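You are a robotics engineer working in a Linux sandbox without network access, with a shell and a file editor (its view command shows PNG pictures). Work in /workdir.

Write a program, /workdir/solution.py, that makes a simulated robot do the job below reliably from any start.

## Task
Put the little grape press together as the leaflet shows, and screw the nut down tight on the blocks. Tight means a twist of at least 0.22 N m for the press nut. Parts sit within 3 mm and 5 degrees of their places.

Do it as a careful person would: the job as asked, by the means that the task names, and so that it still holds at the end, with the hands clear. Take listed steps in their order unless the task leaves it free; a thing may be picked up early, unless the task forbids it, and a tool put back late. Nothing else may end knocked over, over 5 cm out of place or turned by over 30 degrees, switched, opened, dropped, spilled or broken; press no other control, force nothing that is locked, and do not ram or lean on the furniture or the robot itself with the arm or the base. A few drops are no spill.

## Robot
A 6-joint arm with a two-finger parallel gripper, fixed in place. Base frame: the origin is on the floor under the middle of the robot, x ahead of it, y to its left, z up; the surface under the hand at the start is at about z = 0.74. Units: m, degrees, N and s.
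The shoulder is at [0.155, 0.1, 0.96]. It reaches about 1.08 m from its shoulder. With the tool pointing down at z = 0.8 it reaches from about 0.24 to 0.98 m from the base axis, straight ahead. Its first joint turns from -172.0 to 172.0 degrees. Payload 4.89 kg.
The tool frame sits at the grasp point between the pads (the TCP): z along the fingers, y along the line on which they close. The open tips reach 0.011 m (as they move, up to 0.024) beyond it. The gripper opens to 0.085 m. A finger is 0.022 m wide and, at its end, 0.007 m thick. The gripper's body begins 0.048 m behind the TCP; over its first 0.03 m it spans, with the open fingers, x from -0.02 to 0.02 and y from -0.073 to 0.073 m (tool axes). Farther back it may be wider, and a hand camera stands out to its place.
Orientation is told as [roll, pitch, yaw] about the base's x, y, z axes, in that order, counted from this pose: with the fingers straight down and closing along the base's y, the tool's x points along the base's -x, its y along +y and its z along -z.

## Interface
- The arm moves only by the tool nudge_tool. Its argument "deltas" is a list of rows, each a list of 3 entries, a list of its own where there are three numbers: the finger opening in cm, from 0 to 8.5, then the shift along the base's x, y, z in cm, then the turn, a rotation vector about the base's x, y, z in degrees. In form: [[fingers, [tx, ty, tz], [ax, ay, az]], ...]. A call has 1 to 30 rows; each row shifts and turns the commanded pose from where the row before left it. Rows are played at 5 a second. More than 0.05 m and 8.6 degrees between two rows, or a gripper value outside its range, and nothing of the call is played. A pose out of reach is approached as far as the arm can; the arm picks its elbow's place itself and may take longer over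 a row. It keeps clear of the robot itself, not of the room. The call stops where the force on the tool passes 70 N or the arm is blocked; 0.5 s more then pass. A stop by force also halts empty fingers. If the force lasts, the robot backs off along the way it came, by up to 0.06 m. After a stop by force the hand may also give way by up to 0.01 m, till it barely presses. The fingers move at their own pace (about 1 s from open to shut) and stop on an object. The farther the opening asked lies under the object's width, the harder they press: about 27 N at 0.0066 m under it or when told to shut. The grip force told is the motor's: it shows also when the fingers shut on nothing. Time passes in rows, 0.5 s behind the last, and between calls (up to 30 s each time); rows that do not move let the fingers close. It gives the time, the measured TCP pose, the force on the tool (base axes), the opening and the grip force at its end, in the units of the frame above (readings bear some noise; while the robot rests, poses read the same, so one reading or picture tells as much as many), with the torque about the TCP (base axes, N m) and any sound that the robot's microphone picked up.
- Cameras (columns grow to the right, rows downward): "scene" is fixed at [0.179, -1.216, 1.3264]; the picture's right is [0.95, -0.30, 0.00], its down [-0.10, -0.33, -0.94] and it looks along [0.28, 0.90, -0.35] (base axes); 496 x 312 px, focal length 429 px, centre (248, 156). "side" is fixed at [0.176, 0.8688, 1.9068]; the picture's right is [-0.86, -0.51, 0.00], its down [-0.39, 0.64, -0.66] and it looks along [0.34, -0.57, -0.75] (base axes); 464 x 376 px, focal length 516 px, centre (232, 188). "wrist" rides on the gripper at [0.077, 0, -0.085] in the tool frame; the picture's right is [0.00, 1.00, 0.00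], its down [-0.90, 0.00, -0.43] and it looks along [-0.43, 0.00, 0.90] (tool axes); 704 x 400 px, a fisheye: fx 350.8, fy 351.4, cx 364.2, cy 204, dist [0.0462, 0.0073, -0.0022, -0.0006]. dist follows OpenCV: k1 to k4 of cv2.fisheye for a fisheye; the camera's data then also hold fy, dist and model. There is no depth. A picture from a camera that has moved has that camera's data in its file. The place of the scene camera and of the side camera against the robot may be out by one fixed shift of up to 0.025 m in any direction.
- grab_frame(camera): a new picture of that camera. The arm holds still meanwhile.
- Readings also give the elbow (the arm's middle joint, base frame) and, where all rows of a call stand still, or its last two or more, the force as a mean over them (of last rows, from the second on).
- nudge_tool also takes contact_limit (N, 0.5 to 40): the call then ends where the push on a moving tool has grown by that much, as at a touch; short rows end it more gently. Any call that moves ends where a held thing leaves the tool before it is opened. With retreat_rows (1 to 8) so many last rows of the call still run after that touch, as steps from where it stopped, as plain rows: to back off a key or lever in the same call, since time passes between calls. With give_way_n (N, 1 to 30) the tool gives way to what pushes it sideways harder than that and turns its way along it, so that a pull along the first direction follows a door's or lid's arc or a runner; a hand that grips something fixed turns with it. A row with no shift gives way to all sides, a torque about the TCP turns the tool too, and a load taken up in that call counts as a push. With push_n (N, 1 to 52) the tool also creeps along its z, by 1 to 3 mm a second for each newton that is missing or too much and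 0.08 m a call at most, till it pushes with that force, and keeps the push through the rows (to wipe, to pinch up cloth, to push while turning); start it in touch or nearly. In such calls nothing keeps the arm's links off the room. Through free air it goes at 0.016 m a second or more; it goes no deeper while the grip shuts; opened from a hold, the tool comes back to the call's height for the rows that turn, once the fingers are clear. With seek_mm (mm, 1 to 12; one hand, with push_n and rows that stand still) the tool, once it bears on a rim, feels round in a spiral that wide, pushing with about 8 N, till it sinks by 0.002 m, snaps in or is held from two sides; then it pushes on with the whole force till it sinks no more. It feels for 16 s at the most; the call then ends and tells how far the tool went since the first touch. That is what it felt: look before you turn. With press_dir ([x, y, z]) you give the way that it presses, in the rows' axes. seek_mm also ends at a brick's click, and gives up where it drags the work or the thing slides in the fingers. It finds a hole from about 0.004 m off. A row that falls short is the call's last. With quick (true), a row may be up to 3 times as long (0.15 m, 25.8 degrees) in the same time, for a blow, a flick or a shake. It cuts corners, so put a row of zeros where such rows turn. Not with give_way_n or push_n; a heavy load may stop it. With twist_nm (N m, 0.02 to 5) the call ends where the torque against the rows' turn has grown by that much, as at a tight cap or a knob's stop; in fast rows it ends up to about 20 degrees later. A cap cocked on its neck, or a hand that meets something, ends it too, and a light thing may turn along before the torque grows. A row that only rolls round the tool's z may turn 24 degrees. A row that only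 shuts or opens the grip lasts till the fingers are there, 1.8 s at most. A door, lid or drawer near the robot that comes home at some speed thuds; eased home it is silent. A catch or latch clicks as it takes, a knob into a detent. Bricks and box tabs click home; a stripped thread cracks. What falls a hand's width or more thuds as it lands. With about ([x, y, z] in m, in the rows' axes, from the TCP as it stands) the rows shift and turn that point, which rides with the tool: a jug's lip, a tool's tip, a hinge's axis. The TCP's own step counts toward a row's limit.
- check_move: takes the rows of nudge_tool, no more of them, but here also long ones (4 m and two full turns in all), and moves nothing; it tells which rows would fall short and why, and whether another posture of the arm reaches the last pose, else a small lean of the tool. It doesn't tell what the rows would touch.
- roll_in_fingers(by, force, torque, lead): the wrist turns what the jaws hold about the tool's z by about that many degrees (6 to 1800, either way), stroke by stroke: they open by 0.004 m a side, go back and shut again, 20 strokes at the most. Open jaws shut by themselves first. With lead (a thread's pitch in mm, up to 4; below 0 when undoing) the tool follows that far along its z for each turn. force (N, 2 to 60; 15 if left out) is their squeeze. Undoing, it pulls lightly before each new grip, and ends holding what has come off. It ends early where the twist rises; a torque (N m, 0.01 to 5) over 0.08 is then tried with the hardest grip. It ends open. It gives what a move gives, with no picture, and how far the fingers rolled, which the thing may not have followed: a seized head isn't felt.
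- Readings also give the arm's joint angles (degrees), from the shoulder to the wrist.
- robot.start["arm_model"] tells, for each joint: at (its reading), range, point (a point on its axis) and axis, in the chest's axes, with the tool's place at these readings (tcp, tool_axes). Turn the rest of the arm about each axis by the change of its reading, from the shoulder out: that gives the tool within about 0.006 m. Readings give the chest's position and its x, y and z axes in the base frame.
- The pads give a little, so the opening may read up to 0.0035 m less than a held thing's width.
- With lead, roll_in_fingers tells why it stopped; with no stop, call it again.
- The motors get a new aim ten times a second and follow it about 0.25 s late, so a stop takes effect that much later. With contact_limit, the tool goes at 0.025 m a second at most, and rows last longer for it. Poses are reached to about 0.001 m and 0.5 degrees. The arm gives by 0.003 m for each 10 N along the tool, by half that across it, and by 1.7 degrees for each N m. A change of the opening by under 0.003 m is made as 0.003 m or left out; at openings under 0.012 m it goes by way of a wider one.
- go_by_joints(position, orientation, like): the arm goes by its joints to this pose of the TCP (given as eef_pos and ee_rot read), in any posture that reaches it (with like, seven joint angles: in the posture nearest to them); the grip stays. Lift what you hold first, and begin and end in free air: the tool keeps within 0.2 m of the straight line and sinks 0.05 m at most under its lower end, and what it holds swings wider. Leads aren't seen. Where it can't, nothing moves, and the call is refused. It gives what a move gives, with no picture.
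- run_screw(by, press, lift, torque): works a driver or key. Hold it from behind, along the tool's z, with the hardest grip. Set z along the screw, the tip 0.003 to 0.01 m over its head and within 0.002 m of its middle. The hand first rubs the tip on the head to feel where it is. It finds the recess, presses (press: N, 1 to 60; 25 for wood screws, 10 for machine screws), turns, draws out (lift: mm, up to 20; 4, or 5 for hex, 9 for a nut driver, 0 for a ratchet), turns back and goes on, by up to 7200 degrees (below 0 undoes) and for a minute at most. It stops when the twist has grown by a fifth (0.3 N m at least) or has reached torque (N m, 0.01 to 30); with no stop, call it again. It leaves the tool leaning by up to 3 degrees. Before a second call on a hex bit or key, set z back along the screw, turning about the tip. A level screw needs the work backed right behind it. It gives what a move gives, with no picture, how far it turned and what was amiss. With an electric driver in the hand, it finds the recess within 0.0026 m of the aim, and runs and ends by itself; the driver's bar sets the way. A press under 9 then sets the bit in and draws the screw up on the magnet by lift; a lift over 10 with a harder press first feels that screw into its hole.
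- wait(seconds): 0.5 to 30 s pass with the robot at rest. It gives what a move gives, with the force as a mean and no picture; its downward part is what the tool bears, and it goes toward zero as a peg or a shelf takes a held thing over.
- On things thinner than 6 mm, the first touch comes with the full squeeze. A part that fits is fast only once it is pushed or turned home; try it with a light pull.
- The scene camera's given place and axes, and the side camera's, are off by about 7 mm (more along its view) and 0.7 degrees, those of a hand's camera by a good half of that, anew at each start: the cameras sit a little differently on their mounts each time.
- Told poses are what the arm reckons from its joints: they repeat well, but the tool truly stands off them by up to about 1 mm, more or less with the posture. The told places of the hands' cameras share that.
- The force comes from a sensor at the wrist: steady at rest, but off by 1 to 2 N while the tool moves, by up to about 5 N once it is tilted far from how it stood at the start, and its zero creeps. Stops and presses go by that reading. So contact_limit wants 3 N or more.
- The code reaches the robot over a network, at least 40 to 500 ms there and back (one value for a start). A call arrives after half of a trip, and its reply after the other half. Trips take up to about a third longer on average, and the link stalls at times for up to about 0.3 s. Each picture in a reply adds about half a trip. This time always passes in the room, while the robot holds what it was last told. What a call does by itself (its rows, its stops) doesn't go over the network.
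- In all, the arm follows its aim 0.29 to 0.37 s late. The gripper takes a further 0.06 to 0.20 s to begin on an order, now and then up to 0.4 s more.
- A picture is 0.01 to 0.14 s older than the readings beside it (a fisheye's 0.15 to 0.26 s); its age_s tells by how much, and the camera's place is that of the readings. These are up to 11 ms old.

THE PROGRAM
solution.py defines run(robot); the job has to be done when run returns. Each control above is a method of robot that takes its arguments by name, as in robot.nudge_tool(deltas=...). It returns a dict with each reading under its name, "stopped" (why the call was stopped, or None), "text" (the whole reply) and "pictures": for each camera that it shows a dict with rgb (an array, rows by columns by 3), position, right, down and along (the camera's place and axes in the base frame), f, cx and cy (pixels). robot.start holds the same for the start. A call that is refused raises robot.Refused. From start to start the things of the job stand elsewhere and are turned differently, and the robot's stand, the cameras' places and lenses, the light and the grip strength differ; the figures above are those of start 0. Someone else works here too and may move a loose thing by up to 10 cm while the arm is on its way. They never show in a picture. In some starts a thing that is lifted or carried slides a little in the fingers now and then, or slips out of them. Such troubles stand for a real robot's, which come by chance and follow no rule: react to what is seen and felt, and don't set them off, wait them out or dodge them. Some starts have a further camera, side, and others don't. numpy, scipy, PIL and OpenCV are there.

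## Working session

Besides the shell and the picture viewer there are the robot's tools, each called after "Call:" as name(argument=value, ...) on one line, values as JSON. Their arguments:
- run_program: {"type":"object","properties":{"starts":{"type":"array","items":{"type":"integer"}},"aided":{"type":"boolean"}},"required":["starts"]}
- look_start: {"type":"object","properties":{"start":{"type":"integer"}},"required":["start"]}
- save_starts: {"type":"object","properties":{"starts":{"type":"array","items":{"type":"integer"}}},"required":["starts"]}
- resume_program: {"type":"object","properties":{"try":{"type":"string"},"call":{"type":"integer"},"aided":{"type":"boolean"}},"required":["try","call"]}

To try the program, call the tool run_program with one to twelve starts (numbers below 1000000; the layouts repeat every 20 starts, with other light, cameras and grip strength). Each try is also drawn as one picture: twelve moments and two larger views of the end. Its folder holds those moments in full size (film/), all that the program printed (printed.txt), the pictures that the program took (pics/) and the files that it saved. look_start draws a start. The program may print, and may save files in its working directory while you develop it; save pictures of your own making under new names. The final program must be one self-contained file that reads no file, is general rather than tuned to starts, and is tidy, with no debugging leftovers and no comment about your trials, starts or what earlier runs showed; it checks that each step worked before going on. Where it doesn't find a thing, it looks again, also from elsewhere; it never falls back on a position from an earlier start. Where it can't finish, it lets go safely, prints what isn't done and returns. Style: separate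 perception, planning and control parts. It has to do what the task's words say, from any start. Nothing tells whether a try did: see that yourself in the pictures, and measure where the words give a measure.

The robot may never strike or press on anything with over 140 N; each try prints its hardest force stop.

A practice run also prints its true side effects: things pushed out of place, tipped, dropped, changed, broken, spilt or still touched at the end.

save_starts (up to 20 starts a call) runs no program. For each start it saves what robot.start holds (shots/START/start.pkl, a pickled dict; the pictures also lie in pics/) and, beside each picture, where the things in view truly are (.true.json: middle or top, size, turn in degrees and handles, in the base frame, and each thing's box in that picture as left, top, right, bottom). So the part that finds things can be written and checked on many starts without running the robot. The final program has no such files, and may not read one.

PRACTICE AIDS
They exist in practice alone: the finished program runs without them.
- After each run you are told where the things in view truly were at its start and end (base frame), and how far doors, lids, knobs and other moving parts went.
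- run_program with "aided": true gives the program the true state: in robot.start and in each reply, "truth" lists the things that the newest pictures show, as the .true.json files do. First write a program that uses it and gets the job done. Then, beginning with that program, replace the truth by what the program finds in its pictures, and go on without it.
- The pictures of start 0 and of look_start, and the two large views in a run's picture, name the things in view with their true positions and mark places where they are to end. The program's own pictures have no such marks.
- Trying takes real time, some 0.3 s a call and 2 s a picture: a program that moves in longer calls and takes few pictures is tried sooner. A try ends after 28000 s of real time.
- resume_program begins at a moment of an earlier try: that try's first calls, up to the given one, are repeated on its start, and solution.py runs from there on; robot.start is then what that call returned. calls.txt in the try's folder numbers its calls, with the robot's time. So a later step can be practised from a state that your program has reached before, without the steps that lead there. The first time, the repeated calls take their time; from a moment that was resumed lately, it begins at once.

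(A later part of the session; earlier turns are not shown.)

```bash
cd /workdir && cat src/e_planning.py
```

```text
# ---- What is to be done, and what stands where ------------------------------------------

class Place:
    """Where a part is to be put, in the frame of its base: the press, the rack, or None for the table.

    The part is lined up aside (along its y), led in over the height of the entry, and sits within the play.
    If it bears higher than that by less than the doubt, it is in all the same, and has slid in the fingers.
    """

    def __init__(self, shape, pose, entry=0.0, aside=0.0, play=mm(1.8), doubt=0.0, base=PRESS):
        self.shape, self.pose, self.base = shape, pose, base
        self.entry, self.aside, self.play, self.doubt = entry, aside, play, doubt


# The leaflet's steps. The staves are set in an order that leaves room for the hand.
STEPS = [
    [Place(BOARD, upright(0, 0, PRESS_FLOOR, yaw), mm(20), mm(24)) for yaw in (0, 180)],
    *([Place(BLOCK, turn("z", yaw) @ shift(0, BAR_OFFSET, mm(z)), 2 * NOTCH_DEPTH, mm(18)) for yaw in yaws]
      for z, yaws in ((75, (90, 270)), (107, (0, 180)))),
    *([Place(STAVE, raised(SLOTS[k], PRESS_FLOOR), mm(20), mm(22), doubt=mm(9))] for k in (3, 6, 1, 8, 2, 7, 4, 5, 0)),
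    [Place(HOOP, shift(0, 0, STACK_TOP - HOOP_BAND), HOOP_BAND, play=mm(2.2))],
    [Place(NUT, upright(0, 0, SPINDLE_TOP - mm(21), yaw), mm(21), play=mm(9)) for yaw in range(0, 180, 45)],
]

TABLE_GUESS = 0.74


class Bench:
    """What is known of the things on the table."""

    def __init__(self):
        self.press = self.rack = self.leaflet = None
        self.loose, self.fitted = [], []
        self.ground = np.zeros((0, 1, 2), np.float32)

    @property
    def level(self):
        return self.press.pose[2, 3] if self.press else TABLE_GUESS

    def things(self, *without):
        return [thing for thing in [self.press, self.rack, self.leaflet] + self.loose + self.fitted
                if thing is not None and thing not in without]

    def missing(self):
        """The shapes of the parts whose whereabouts are not known."""
        known = collections.Counter(part.shape for part in self.loose + self.fitted)
        return list((collections.Counter(PARTS) - known).elements())

    def spares(self, shape):
        """The loose parts of a shape, nearest to the press first; but if any have fallen onto it, those alone."""
        offsets = {part: part.middle - self.press.pose[:3, 3] for part in self.loose if part.shape is shape}
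        parts = sorted(offsets, key=lambda part: np.hypot(*offsets[part][:2]))
        return [part for part in parts if np.hypot(*offsets[part][:2]) < mm(115) and offsets[part][2] > mm(40)] or parts

    def base_of(self, place):
        return {PRESS: self.press, RACK: self.rack}.get(place.base)

    def goal(self, place):
        return Thing(place.shape, self.base_of(place).pose @ place.pose if place.base else place.pose)

    def riders(self, base):
        """The parts that go where the press or the rack goes."""
        if base is self.press:
            return self.fitted
        return [part for part in self.loose if part.shape is STAVE and base.distance(part.skin(mm(12))).min() < mm(3)]

    def relocate(self, base, pose):
        for part in self.riders(base):
            part.pose = pose @ np.linalg.inv(base.pose) @ part.pose
        base.pose = pose

    def open_places(self, step):
        return [place for place in step if not any(
            part.shape is place.shape and np.linalg.norm((part.middle - self.goal(place).middle)[:2]) < mm(10)
            for part in self.fitted)]

    def next_places(self):
        return next(filter(None, map(self.open_places, STEPS)), [])

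    def sits(self, part, place, doubt=0.0):
        """Whether a part is in a place, within what the job allows."""
        goal = self.goal(place)
        if part.shape in (HOOP, NUT):
            angle = tilt_of(part.pose)
        else:
            angle = min(gap(part.pose @ same, goal.pose)[1] for same in SAME[part.shape])
        x, y, z = part.middle - goal.middle
        near = np.hypot(x, y) < max(mm(2.6), place.play / 3) + doubt / 3
        return near and angle < 4.0 and -place.play - mm(2) < z < place.play + doubt

    def adopt(self, part):
        """Count a part as fitted if it is in a place of the press that is still open, and as loose if not."""
        self.forget(part)
        places = [place for step in STEPS for place in self.open_places(step) if place.shape is part.shape]
        (self.fitted if any(self.sits(part, place) for place in places) else self.loose).append(part)

    def forget(self, part):
        self.loose = [other for other in self.loose if other is not part]
        self.fitted = [other for other in self.fitted if other is not part]

    def mark_ground(self):
        """Widen the outline of what is surely table by the things that stand on it now."""
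        feet = np.vstack([thing.skin(mm(12)) for thing in self.things()])
        feet = feet[feet[:, 2] < self.level + mm(40), None, :2]
        self.ground = cv2.convexHull(np.vstack([self.ground, feet]).astype(np.float32))

    def inland(self, point):
        """How far a point lies within that outline."""
        return cv2.pointPolygonTest(self.ground, (float(point[0]), float(point[1])), True)

    def clearance(self, points, without=None, most=0.04):
        """How far points keep from the table and from all things but one."""
        least = min(most, points[:, 2].min() - self.level + mm(1.5))
        for thing in self.things(without):
            near = points[np.linalg.norm(points - thing.middle, axis=1) < thing.shape.ball[1] + least]
            if len(near):
                least = min(least, thing.distance(near).min())
        return least


class Terrain:
    """How high the things stand above the table, on a grid round the robot."""

    STEP, HALF, MARGIN = mm(5), 280, mm(16)

    def __init__(self, bench, without=None):
        self.level, self.tops = bench.level, np.zeros((2 * self.HALF, 2 * self.HALF), np.float32)
        for thing in bench.things(without):
            points = thing.skin(mm(4))
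            np.maximum.at(self.tops, self.index(points), points[:, 2] - self.level)
        self.widened = cv2.dilate(self.tops, cv2.getStructuringElement(cv2.MORPH_ELLIPSE, (7, 7)))

    def index(self, points):
        cells = np.clip((points[..., :2] / self.STEP + self.HALF).astype(np.int32), 0, 2 * self.HALF - 1)
        return cells[..., 0], cells[..., 1]

    def lift(self, points, floor):
        """How far each set of points has to rise to clear the things, and a floor above the table."""
        return (self.level + np.maximum(self.widened[self.index(points)] + self.MARGIN, floor) - points[..., 2]).max(-1)

    def _open(self):
        return ndimage.distance_transform_edt(self.tops == 0) * self.STEP

    def free_radius(self, points):
        return self._open[self.index(points)]


# ---- Grips ------------------------------------------------------------------------------

@functools.lru_cache(maxsize=None)
def _hand_skin(millimetres, coarse):
    return np.vstack([solid.skin(mm(12 if coarse else 3 if solid.high[2] > -0.02 else 7))
                      for solid in make_hand(millimetres).solids])


def hand_skin(opening, coarse=False):
    """Points over the hand at an opening, closest together on the fingers."""
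    return _hand_skin(round(opening / MM), coarse)


FIRM = 130  # square mm of pad; with less, a part does not stand being pressed on


def purchase(held, width):
    """How many square mm of each pad bear on a part, which is given in the tool's frame."""
    pads = ([(mm(x), side * (width / 2 - mm(1)), tip_reach(width) - mm(z)) for x in range(-10, 11) for z in range(1, 37)]
            for side in (1, -1))
    return min(np.sum(held.distance(pad) < 0) for pad in pads)


class Grip:
    """A way to hold a part: where the finger tips are in its frame (z up the fingers), and how wide it is there.

    With a deep grip the tips may bear before the part does, which is then let go that far short of its place.
    """

    def __init__(self, tips, width, cost=0.0, spare=mm(24), slack=mm(6), short=0.0):
        self.tips, self.width, self.cost, self.short = tips, width, cost, short
        self.approach, self.release = min(width + spare, WIDEST), width + slack
        self.tool = self.askew(0)

    @functools.lru_cache(maxsize=None)
    def askew(self, degrees):
        """The tool's pose when it is rolled off the part's faces, so that the part tips as the fingers close."""
        return self.tips @ turn("x", degrees) @ DOWN @ shift(0, 0, -tip_reach(self.width))

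    @functools.lru_cache(maxsize=None)
    def weakness(self, shape):
        """A cost for how little of the pads bears on the part; inf if too little, or if the hand is in the way."""
        held = Thing(shape, inverse(self.tool))
        area, clear = purchase(held, self.width), held.distance(hand_skin(self.width + mm(3))).min() > 0
        return float(4 * ramp(-area, -180, -40)) if clear and area > 30 else np.inf


def bar_grips(y, top, depths):
    """Towards one end and leaning out, so that the hand keeps away from the spindle."""
    return [Grip(shift(end * mm(x), y, top - mm(depth)) @ turn("y", end * lean) @ turn("z", side),
                 2 * BAR_HALF_WIDTH, cost=(x + lean) / 30 + (depths[0] - depth) / 4 + ((side == 0) != (end > 0)))
            for end in (1, -1) for side in (0, 180) for depth in depths
            for x, lean in ((20, 15), (20, 25), (26, 15), (20, 35))]


def grips_round(pinches, width, depths, cost=0.0):
    """Grips from all round the y axis of each pinch frame, with the tips so many mm beyond that axis."""
    return [Grip(pinch @ turn("y", lean) @ shift(0, 0, -mm(depth)) @ turn("z", side), width,
                 cost + 3 + (depths[0] - depth) / 4, spare=mm(18))
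            for pinch in pinches for lean in range(0, 360, 15) for depth in depths for side in (0, 180)]


# The grips for a part that stands as it was laid out. Those that turn its bulk to the camera cost less.
GRIPS = {
    BOARD: bar_grips(BAR_OFFSET, BOARD_HEIGHT, (15, 12)),
    BLOCK: bar_grips(0.0, BLOCK_HEIGHT, (22,)),
    STAVE: [Grip(shift(end * mm(x), 0, STAVE_HEIGHT - mm(depth)) @ turn("z", side), 2 * STAVE_HALF_THICKNESS,
                 cost=x / 5 + (20 - depth) / 4 + x / 6 * ((side == 0) != (end > 0)), spare=mm(14), slack=mm(4))
            for side in (0, 180) for end in (1, -1) for x, depth in ((1, 20), (6, 20), (11, 20), (14, 16), (17, 16))],
    HOOP: [Grip(turn("z", angle) @ shift(0, (HOOP_INNER + HOOP_OUTER) / 2, HOOP_BAND - mm(4)) @ turn("z", side),
                HOOP_OUTER - HOOP_INNER, short=mm(5.5)) for angle in range(0, 360, 30) for side in (0, 180)],
    NUT: [Grip(shift(0, 0, mm(13)) @ turn("z", side), 2 * NUT_HUB) for side in (0, 180)],
}

# More grips, for a part that has fallen or stands in an awkward spot.
MORE_GRIPS = {
    BOARD: grips_round([shift(mm(x), BAR_OFFSET, mm(27)) for x in (-28, 0, 28)], 2 * BAR_HALF_WIDTH, (4, 0))
    + grips_round([shift(0, mm(31), mm(5.7))], mm(46.8), (2, -5), cost=1)
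    + grips_round([shift(0, mm(y), mm(5.7)) @ turn("x", 90) for y in (13, 47)], mm(11.4), (3, 0), cost=1),
    BLOCK: grips_round([shift(mm(x), 0, mm(19)) for x in (-30, 0, 30)], 2 * BAR_HALF_WIDTH, (3, -5))
    + grips_round([shift(mm(x), 0, mm(19)) @ turn("x", 90) for x in (-14, 0, 14)], BLOCK_HEIGHT, (4, -1)),
    STAVE: grips_round([shift(0, 0, mm(z)) for z in (20, 55, 88)], 2 * STAVE_HALF_THICKNESS, (6, -3))
    + grips_round([upright(0, 0, mm(z), 90) for z in (20, 55, 85)], 2 * STAVE_HALF_WIDTH, (2, -3, -6)),
    HOOP: grips_round([shift(0, (HOOP_INNER + HOOP_OUTER) / 2, mm(21))], HOOP_OUTER - HOOP_INNER, (3,)),
    NUT: grips_round([upright(0, 0, mm(21), yaw) for yaw in (-25, 0, 25)], 2 * NUT_HUB, (7, 2)),
}
ALL_GRIPS = {shape: GRIPS[shape] + MORE_GRIPS[shape] for shape in GRIPS}
ASKEW = (0, -14, 14, -26, 26)


# ---- Choosing grips, places and routes --------------------------------------------------

HOVER = mm(70)       # above a grip, where the hand stops to look
MOST_LEAN = 62.0
LOW, HIGH, ALOFT = mm(45, 190, 300)  # floors for travel: over known things, strayed things, and anything

Transfer = collections.namedtuple("Transfer", "part same grip askew place")


class Planner:
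    """Chooses grips and routes that the arm reaches and that touch nothing."""

    def __init__(self, kinematics, bench):
        self.kinematics, self.bench = kinematics, bench
        self.setbacks = collections.Counter()

    def posture(self, tool, leeway=0.0):
        """The joint angles for a pose; None if the arm does not reach it, or its links would touch something."""
        angles, radius = self.kinematics.solve(tool, leeway), self.kinematics.LINK_RADIUS
        clear = angles is not None and self.bench.clearance(self.kinematics.links(angles), most=radius) >= radius
        return angles if clear else None

    def effort(self, tool, height, leeway=0.0):
        """A cost for working at a pose and a height above it; inf where the arm cannot."""
        low, high = (self.posture(raised(tool, rise), leeway) for rise in (0.0, height))
        if low is None or high is None:
            return np.inf
        return float(3 * ramp(-high[2], -35, -14) + 3 * ramp(abs(low[5]), 145, 170) + abs(low[5]) / 180)

    def room(self, tool, opening, least):
        """The hand's clearance on its way straight down to a pose; it is not sought further below the least."""
        points, room = apply(tool, hand_skin(opening)), mm(10)
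        for height in mm(0, 12, 30, 55, 85):
            if room > least:
                room = self.bench.clearance(points + (0, 0, height), most=room)
        return room

    def pick_cost(self, part, tool, grip):
        tool = raised(tool, max(self.bench.level - part.skin(mm(12))[:, 2].min(), 0.0))  # no part lies in the table
        effort = self.effort(tool, HOVER)
        room = self.room(tool, grip.approach, mm(2)) if effort < np.inf else 0.0
        if room > mm(2):
            room = self.bench.clearance(apply(tool, hand_skin(grip.width)), part, room)
            effort = max(effort, self.effort(self.way_out(part) @ tool, HOVER))
        return effort + 4 * ramp(-room, mm(-7), mm(-2)) if room > mm(2) else np.inf

    def place_cost(self, tool, grip, least=mm(0.3), leeway=0.0):
        tool = raised(tool, grip.short)
        effort = self.effort(tool, mm(110), leeway)
        room = self.room(tool, grip.release, least) if effort < np.inf else least
        room = self.bench.clearance(apply(tool, hand_skin(grip.width)), most=room) if room > least else least
        return effort + 4 * ramp(-room, mm(-4), mm(-0.3)) if room > least else np.inf

    def covered(self, thing, others, heights):
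        """Whether one of the others is in a thing's way at these heights above where it is."""
        lifted = [Thing(thing.shape, raised(thing.pose, height)) for height in heights]
        return any(overlap(one, other) for one in lifted for other in others)

    def way_out(self, part):
        """The shift that draws a part on the table out from under the press's pan, so that it can be lifted."""
        press, skin = self.bench.press, part.skin(mm(6))
        outward = unit((part.middle - press.pose[:3, 3]) * (1, 1, 0))
        for distance in np.arange(0, mm(120), mm(10)) if skin[:, 2].min() < self.bench.level + mm(12) else ():
            if min(press.distance(skin + distance * outward + (0, 0, z)).min() for z in mm(0, 15, 30, 45)) > mm(10):
                return shift(*distance * outward)
        return np.eye(4)

    def transfer(self, part, places, grips, askew=(0,)):
        """The cheapest way to take a part to one of the places with one grip, or None."""
        if self.covered(Thing(part.shape, self.way_out(part) @ part.pose), self.bench.things(part), mm(10, 25, 50)):
            return None
        others = [thing for thing in self.bench.loose if thing is not part]
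        goals = [(place, goal.pose) for place in places for goal in [self.bench.goal(place)]
                 if not self.covered(goal, others, mm(0, 20, 45))]
        starts, options = [part.pose @ same for same in SAME[part.shape]], []
        swings = [[gap(start, goal)[1] / 180 for _, goal in goals] for start in starts]
        for grip in grips:
            ends = [(k, lean) for k, (_, goal) in enumerate(goals) if (lean := lean_of(goal @ grip.tool)) < MOST_LEAN]
            for (n, start), degrees in itertools.product(enumerate(starts), askew if ends else ()):
                if (lean := lean_of(start @ grip.askew(degrees))) < MOST_LEAN:
                    cost = grip.cost + 2 * self.setbacks[grip] + abs(degrees) / 4 + (lean / 45) ** 2
                    options += [(cost + (end / 45) ** 2 + swings[n][k], n, grip, degrees, k) for k, end in ends]

        picking = functools.cache(lambda n, grip, degrees: self.pick_cost(part, starts[n] @ grip.askew(degrees), grip))
        placing = functools.cache(lambda grip, k: self.place_cost(goals[k][1] @ grip.tool, grip))
        least, best, patience = np.inf, None, 400
        for cost, n, grip, degrees, k in sorted(options, key=lambda option: option[0]):
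            patience -= best is not None
            if cost >= least or not patience:
                break
            cost += grip.weakness(part.shape)
            cost += picking(n, grip, degrees) if cost < least else 0.0
            cost += placing(grip, k) if cost < least else 0.0
            if cost < least:
                least, best = cost, Transfer(part, SAME[part.shape][n], grip, degrees, goals[k][0])
        return best

    def parking(self, shape, lie, part=None):
        """Where a part can be set down to be gripped anew: the rack for a stave, else roomy spots of the table."""
        if shape is STAVE and tilt_of(lie) == 0:
            return [Place(STAVE, place, mm(18), play=mm(4), doubt=mm(9), base=RACK) for place in RACK_PLACES]
        spots = square_grid(self.bench.press.middle, 30, 0.02, self.bench.level).reshape(-1, 3)
        spots = spots[[self.bench.inland(spot) > 0.03 for spot in spots]]
        merit = np.minimum(Terrain(self.bench, part).free_radius(spots), 0.16)
        merit -= 0.5 * np.maximum(np.abs(np.linalg.norm(spots[:, :2] - self.kinematics.base, axis=1) - 0.6) - 0.1, 0)
        places = []
        for _ in range(3):
            spot = spots[merit.argmax()]
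            merit[np.linalg.norm(spots - spot, axis=1) < 0.08] = -1
            poses = (upright(*spot, yaw) @ resting(shape, lie) for yaw in range(0, 360, 30))
            places += [Place(shape, pose, mm(5), play=mm(6), doubt=mm(6), base=None) for pose in poses]
        return places

    def stand_up(self, part):
        """A transfer that leaves a part standing, or nearer to it, where there is room; None if there is none."""
        shape = part.shape
        attempts = (self.transfer(part, self.parking(shape, lie, part), ALL_GRIPS[shape], ASKEW) for lie in STANDS[shape])
        return next(filter(None, attempts), None)

    def move_out(self, part):
        """A transfer that lays a part down where it can then be stood up; None if there is none."""
        shape, pose = part.shape, part.pose
        places = [place for lie in LIES[shape][1:] for place in self.parking(shape, lie, part)]
        while transfer := self.transfer(part, places, ALL_GRIPS[shape], ASKEW):
            part.pose = transfer.place.pose
            leads_on, part.pose = self.stand_up(part), pose
            if leads_on:
                return transfer
            places = [place for place in places if gap(place.pose, transfer.place.pose)[1] > 1]
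        return None

    def next_transfer(self, places):
        """Take a part straight to one of the places; failing that, to where it can be gripped better."""
        shape = places[0].shape
        parts = self.bench.spares(shape)
        fallen = [part for part in parts if min(tilt_of(part.pose @ same) for same in SAME[shape]) > 8]
        standing = [part for part in parts if part not in fallen]
        attempts = itertools.chain(
            (self.transfer(part, places, GRIPS[shape]) for part in standing + fallen),
            (self.transfer(part, places, GRIPS[shape], ASKEW) for part in standing + fallen),
            map(self.stand_up, fallen + standing), map(self.move_out, fallen + standing))
        return next(filter(None, attempts), None)

    def _slides(self, part):
        """The free ways for a part over the table, as (cost, heading, distance): the roomier the end, the cheaper."""
        skin, terrain = part.skin(mm(6)) + (0, 0, mm(4)), Terrain(self.bench, part)
        least, rim = self.bench.clearance(skin, part, mm(4)) - mm(0.5), min(self.bench.inland(part.middle), 0.02)
        flattest = part.pose[:2, np.abs(part.pose[2, :3]).argmin()]
        for degrees in range(0, 360, 30):
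            heading = np.degrees(np.arctan2(*flattest[::-1])) + degrees
            for distance in np.arange(mm(15), mm(160), mm(15)):
                way = apply(turn("z", heading), (distance, 0, 0))
                if self.bench.clearance(skin + way, part) < least or self.bench.inland(part.middle + way) < rim:
                    break
                room = terrain.free_radius(skin + way)
                yield 8 * distance + (degrees % 90 > 0) / 2 - 80 * np.minimum(room, 0.06).mean(), heading, distance

    def shove(self, part):
        """Where shut fingers begin and end to push a part along the table into the open; None if they cannot."""
        bench, hand = self.bench, hand_skin(0.0)
        slides = [slide for slide in self._slides(part) if slide[2] > mm(40)]
        stances = [(lean / 40 + (roll % 180 > 0) / 2, turn("z", side) @ turn("y", lean) @ turn("z", roll - side) @ DOWN)
                   for lean, sides in ((0, (0,)), (25, range(90, 271, 45)), (45, range(90, 271, 45)))
                   for side in sides for roll in range(0, 360, 90)]

        @functools.cache
        def start_of(heading, stance):
            tool = turn("z", heading) @ stances[stance][1] @ shift(0, 0, -tip_reach(0.0))
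            tool = shift(*part.middle[:2], bench.level + mm(2.5) - apply(tool, hand)[:, 2].min()) @ tool
            while part.distance(apply(tool, hand)).min() < mm(7):
                tool = shift(*apply(turn("z", heading), (-mm(3), 0, 0))) @ tool
            return tool if self.room(tool, 0.0, mm(3)) > mm(3) and self.effort(tool, HOVER) < np.inf else None

        options = [(cost + stance[0], heading, distance, k)
                   for cost, heading, distance in slides for k, stance in enumerate(stances)]
        for _, heading, distance, k in sorted(options) if part.skin(mm(6))[:, 2].min() < bench.level + mm(4) else ():
            if (start := start_of(heading, k)) is not None:
                way = apply(turn("z", heading), (distance + mm(8), 0, 0))
                passed = [shift(*fraction * way) @ start for fraction in np.linspace(1, 0, 10)]
                if all(bench.clearance(apply(tool, hand), part) > mm(3) for tool in passed):
                    if self.effort(passed[0], HOVER) < np.inf:
                        return start, passed[0]
        return None

    def set_down(self, held, grip):
        """A parking place for the part that is in the hand, or None."""
        for lie in STANDS[held.shape] + LIES[held.shape]:
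            costs = {}
            for place in self.parking(held.shape, lie):
                goal = self.bench.goal(place)
                tool = goal.pose @ inverse(held.pose)
                if lean_of(tool) < MOST_LEAN + 10 and not self.covered(goal, self.bench.loose, mm(0, 20)):
                    costs[place] = self.place_cost(tool, grip)
            if min(costs.values(), default=np.inf) < np.inf:
                return min(costs, key=costs.get)
        return None

    @staticmethod
    def swept(opening, held):
        return np.vstack([hand_skin(opening, True)] + ([held.skin(mm(8))] if held else []))

    def headroom(self, tool, opening, held):
        """How far the hand has to rise, with what it holds, to be free to go sideways."""
        return max(0.0, Terrain(self.bench).lift(apply(tool, self.swept(opening, held)), LOW))

    def route(self, start, goal, opening, held, floor):
        """Poses from above the start to above the goal that pass over or round everything; None if there are none.

        A part is carried low, over the table and past other things, so that a fall does the least harm.
        """
        terrain, way = Terrain(self.bench), (goal - start)[:2, 3]
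        corners = self.kinematics.between(start, goal, np.linspace(0, 1, 9))
        swing = sum(gap(*pair)[1] for pair in itertools.pairwise(corners))
        fractions = np.linspace(0, 1, 16 + int(np.linalg.norm(way) / 0.012 + swing / 8))
        straight = np.array(self.kinematics.between(start, goal, fractions))
        if held:
            straight[1:-1, 2, 3] = min(start[2, 3], goal[2, 3])
        cloud, options = apply_each(straight, self.swept(opening, held)).astype(np.float32), []
        ahead = unit(np.array([*way, 0.0]) + 1e-9)
        for along, across in itertools.product((0, -0.08, 0.08), (0, -0.05, 0.05, -0.1, 0.1, -0.17, 0.17)):
            bulge = np.outer(4 * fractions * (1 - fractions), along * ahead + across * np.cross((0, 0, 1), ahead))
            poses = straight.copy()
            poses[:, :3, 3] += bulge
            heights = poses[:, 2, 3] + np.maximum(terrain.lift(cloud + bulge[:, None].astype(np.float32), floor), 0)
            steps = np.linalg.norm(np.diff(poses[:, :2, 3], axis=0, prepend=poses[:1, :2, 3]), axis=1)
            gone = np.cumsum(steps) + mm(2) * swing * fractions
            heights = (heights - 1.2 * np.abs(gone[:, None] - gone)).max(1)
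            poses[:, 2, 3] = np.minimum(np.maximum.accumulate(heights), np.maximum.accumulate(heights[::-1])[::-1])
            risk = np.ones(len(poses))
            if held:
                middles = apply_each(poses, held.middle[None])[:, 0]
                risk += 8 * (middles[:, 2] - self.bench.level) + 2 * (terrain.widened[terrain.index(middles)] > 0)
                risk += 5 * ramp(-np.array([self.bench.inland(middle) for middle in middles]), -0.04, 0.02)
            options.append((steps @ risk + 2 * poses[:, 2, 3].max(), list(poses)))
        for _, poses in sorted(options, key=lambda option: option[0]):
            checked = [pose for pose in poses[::3] if gap(pose, start)[0] > mm(60)] + poses[-1:]
            if all(self.posture(pose, 5.0) is not None for pose in checked):
                return poses
        return None

    def routes(self, start, goal, opening, held, floor):
        """The route to a goal, or two by way of a pose nearer to the base, as when the arm is too stretched to rise."""
        if way := self.route(start, goal, opening, held, floor):
            return way
        stop = start.copy()
        stop[:3, 3] = self.kinematics.around(0.55, self.kinematics.polar(start[:3, 3])[1], self.bench.level + 0.3)
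        first = self.posture(goal, 5.0) is not None and self.route(start, stop, opening, held, LOW)
        second = first and self.route(first[-1], goal, opening, held, floor)
        return first + second if second else None
```

```bash
cd /workdir && cat src/f_arm.py && cat src/d_kinematics.py
```

```text
# ======================================================================================
# Control
# ======================================================================================

class Trouble(Exception):
    """A step did not work; the spot tells where to look for what has become of things."""

    def __init__(self, message, spot=None):
        super().__init__(message)
        self.spot = spot


class NoWay(Trouble):
    """The arm has no clear way to a pose."""


class Arm:
    """Moves the tool. It keeps track of the pose that was last commanded, and of what is held, in the tool's frame."""

    def __init__(self, robot, planner):
        self.robot, self.reading = robot, robot.start
        self.planner, self.kinematics = planner, planner.kinematics
        self.optics = Optics()
        self.aim, self.asked_opening = self.tool, WIDEST
        self.held = self.grip = None

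    @property
    def tool(self):
        return tool_pose(self.reading)

    @property
    def opening(self):
        return self.reading["gripper_width"]

    @property
    def carried(self):
        return Thing(self.held.shape, self.tool @ self.held.pose)

    def _check_hold(self):
        left = "left the tool" in (self.reading["stopped"] or "")
        if self.held and (left or self.opening < self.grip.width - mm(5)):
            part, self.held = self.carried, None
            raise Trouble(f"the {part.shape.name} slipped out of the fingers", part.middle)

    def _nudge(self, poses, **options):
        rows = [[100 * float(self.asked_opening), (100 * (pose - before)[:3, 3]).tolist(),
                 np.degrees(untwist(pose @ inverse(before))[3:]).tolist()]
                for before, pose in itertools.pairwise([self.aim] + poses)]
        self.reading = self.robot.nudge_tool(deltas=rows, **options)
        distance, angle = gap(poses[-1], self.tool)
        arrived = not self.reading["stopped"] and distance < mm(5) and angle < 2.5
        if not arrived or "seek_mm" in options:
            self.aim = self.tool
        elif "push_n" in options:
            self.aim = raised(poses[-1], self.tool[2, 3] - poses[-1][2, 3] - mm(0.3) * options["push_n"])
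        else:
            self.aim = blend(poses[-1], self.tool, 0.25 if distance < mm(2) else 0.8)
        self._check_hold()
        return arrived

    def _follow(self, poses, **options):
        """Play the poses as rows, and come to rest; tells whether the tool came to the last one."""
        poses = poses + poses[-1:]
        return all(self._nudge(poses[first:first + 30], **options) for first in range(0, len(poses), 30))

    @staticmethod
    def _rows(chain, pace):
        """Rows along a chain of poses that begin and end softly, at most a pace or 8 degrees apart."""
        steps = [max(distance / pace, angle / 8.0, 1e-6) for distance, angle in map(gap, chain, chain[1:])]
        marks = np.cumsum([0.0] + steps)
        even = np.linspace(0, 1, 1 + int(np.ceil(1.4 * marks[-1])))[1:]
        eased = np.interp((even - 0.35 * np.sin(2 * np.pi * even) / (2 * np.pi)) * marks[-1], marks, range(len(chain)))
        return [blend(chain[k], chain[k + 1], along - k) for along in eased for k in [min(int(along), len(steps) - 1)]]

    def _line(self, start, goal, pace):
        return self._rows(self.kinematics.between(start, goal, np.linspace(0, 1, 9)), pace)

    def feel(self, *goals, pace=mm(5), **options):
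        """Go straight from pose to pose under one of the robot's guards; tells whether the tool got there."""
        legs = itertools.pairwise((self.aim, *goals))
        return self._follow([pose for start, goal in legs for pose in self._line(start, goal, pace)], **options)

    def roll(self, degrees, **options):
        """Turn evenly about the vertical, in one call."""
        angles = np.linspace(0, degrees, 1 + int(np.ceil(abs(degrees) / 8.2)))[1:]
        self._follow([about(self.aim[:3, 3], turn("z", angle)) @ self.aim for angle in angles], **options)

    def seek(self):
        """Feel round for the way in, pressing down lightly."""
        self._follow([self.aim] * 2, push_n=10, seek_mm=3, press_dir=[0, 0, -1])

    def _pass(self, poses):
        if not self._follow(poses):
            raise Trouble("the arm did not get where it was sent", self.tool[:3, 3])

    def move(self, goal, pace=mm(12)):
        self._pass(self._line(self.aim, goal, pace))

    def travel(self, goal, opening=0.0, floor=LOW):
        """Go to a pose over or round everything, changing to an opening on the way (0 keeps the grip)."""
        way = self.planner.routes(self.aim, goal, max(self.opening, opening), self.held, floor)
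        if way is None:
            raise NoWay("there is no clear way for the arm")
        self.asked_opening, pace = opening, mm(30 if self.held else 45)
        self._pass(self._line(self.aim, way[0], pace) + self._rows(way, pace) + self._line(way[-1], goal, mm(25)))

    def rise(self, least=0.0):
        """Go straight up, as far as the arm reaches, till the hand is clear of things however wide it opens next."""
        heights = [self.planner.headroom(self.aim, opening, self.held) for opening in (self.opening, mm(45), WIDEST)]
        goals = (raised(self.aim, height) for height in np.arange(max(least, *heights), 0.0, -mm(5)))
        self.feel(next((goal for goal in goals if self.kinematics.solve(goal, 8.0) is not None), self.aim), pace=mm(14))

    def set_fingers(self, opening):
        self.asked_opening = opening
        self._nudge([self.aim])

    def look(self):
        return View(self.robot.grab_frame(camera="wrist")["pictures"]["wrist"], self.optics, self.opening)


# ======================================================================================
# Planning
# ======================================================================================

DOWN = np.diag([-1.0, 1.0, -1.0, 1.0])


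def tool_pose(reading):
    pose = shift(*reading["eef_pos"])
    pose[:3, :3] = Rotation.from_euler("xyz", reading["ee_rot"], degrees=True).as_matrix()
    return pose @ DOWN


def lean_of(tool):
    return 180.0 - tilt_of(tool)


def lean_and_heading(tool):
    """A tool's orientation as a turn about the vertical followed by a lean (a rotation vector)."""
    axis = np.cross((0, 0, -1.0), tool[:3, 2])
    lean = unit(axis) * np.arctan2(np.linalg.norm(axis), -tool[2, 2])
    return lean, yaw_of(twist([0, 0, 0, *-lean]) @ tool @ DOWN)


class Kinematics:
    """The arm's joints, in the elbow-up posture that it starts in."""

    # Narrower than the joints' ranges, so that the arm keeps clear of itself and of its stand.
    LIMITS = np.array([(-109, 125), (-40, 100), (14, 152), (20, 220), (20, 160), (-168, 168)])
    LINK_RADIUS = mm(70)

    def __init__(self, start):
        model = start["arm_model"]
        used = [k for k, axis in enumerate(model["axis"]) if np.any(axis)]
        chest = shift(*start["chest position"])
        chest[:3, :3] = np.array(start["chest axes"]).T
        self.start = np.array(model["at"])[used]
        self.points = apply(chest, np.array(model["point"])[used])
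        self.axes = unit(np.array(model["axis"])[used] @ chest[:3, :3].T)
        self.cross = np.array([np.cross(np.eye(3), axis) for axis in self.axes])
        self.home = tool_pose(start)
        self.base = self.points[0, :2]

    def polar(self, point):
        x, y = point[:2] - self.base
        return float(np.hypot(x, y)), float(np.degrees(np.arctan2(y, x)))

    def around(self, radius, azimuth, z):
        return apply(upright(*self.base, z, azimuth), (radius, 0, 0))

    def forward(self, angles):
        """The tool pose at these angles, with each joint's axis and middle."""
        change = np.radians(angles - self.start)[:, None, None]
        turns = np.eye(3) + np.sin(change) * self.cross + (1 - np.cos(change)) * self.cross @ self.cross
        links = np.tile(np.eye(4), (6, 1, 1))
        links[:, :3, :3], links[:, :3, 3] = turns, self.points - np.einsum("kij,kj->ki", turns, self.points)
        chain = np.array(list(itertools.accumulate(links, np.matmul)))
        axes, points = (np.einsum("kij,kj->ki", chain[:, :3, :3], vectors) for vectors in (self.axes, self.points))
        return chain[-1] @ self.home, axes, points + chain[:, :3, 3]

    def solve(self, goal, leeway=0.0):
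        """The joint angles for a tool pose, or None where they are beyond their limits by more than the leeway."""
        swing = wrap(self.polar(goal[:3, 3])[1] - self.polar(self.home[:3, 3])[1])
        roll = swing - lean_and_heading(goal)[1] + lean_and_heading(self.home)[1]
        angles = self.start + (swing, 0, 0, 0, 0, roll)
        for _ in range(25):
            tool, axes, points = self.forward(angles)
            error = np.concatenate([goal[:3, 3] - tool[:3, 3], untwist(goal @ inverse(tool))[3:]])
            if np.abs(error).max() < 1e-3:
                angles[[0, 5]] = wrap(angles[[0, 5]])
                within = (self.LIMITS[:, 0] - leeway <= angles) & (angles <= self.LIMITS[:, 1] + leeway)
                return angles if within.all() else None
            slopes = np.hstack([np.cross(axes, tool[:3, 3] - points), axes])
            step = np.degrees(np.linalg.solve(slopes @ slopes.T + 1e-5 * np.eye(6), slopes @ error))
            angles = angles + step / max(1.0, np.abs(step).max() / 25.0)
            angles[2] = max(angles[2], 4.0)
        return None

    def links(self, angles):
        """Points along the middle of the forearm and the wrist."""
        elbow, first, second = self.forward(angles)[2][2:5]
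        return np.vstack([np.linspace(elbow, first, 9), np.linspace(first, second, 4)])

    def between(self, start, goal, fractions):
        """Tool poses on the straight way between two, rolling the way that the wrist can."""
        (lean, heading), (goal_lean, goal_heading) = lean_and_heading(start), lean_and_heading(goal)
        ends = [self.polar(pose[:3, 3])[1] + self.start[0] - self.polar(self.home[:3, 3])[1] for pose in (start, goal)]
        expected = ends[1] - ends[0] - wrap(ends[1] - goal_heading) + wrap(ends[0] - heading)
        swing = expected + wrap(goal_heading - heading - expected)
        return [shift(*(start[:3, 3] + t * (goal[:3, 3] - start[:3, 3])))
                @ twist([0, 0, 0, *(lean + t * (goal_lean - lean))]) @ turn("z", heading + t * swing) @ DOWN
                for t in fractions]


def looking_at(point, distance, heading, slant):
    """The tool pose that aims the camera at a point, along a heading and slanted from the vertical."""
    camera = upright(*point, heading) @ turn("y", -slant) @ DOWN @ turn("z", 90) @ shift(0, 0, -distance)
    return camera @ inverse(CAMERA_ON_TOOL)
```

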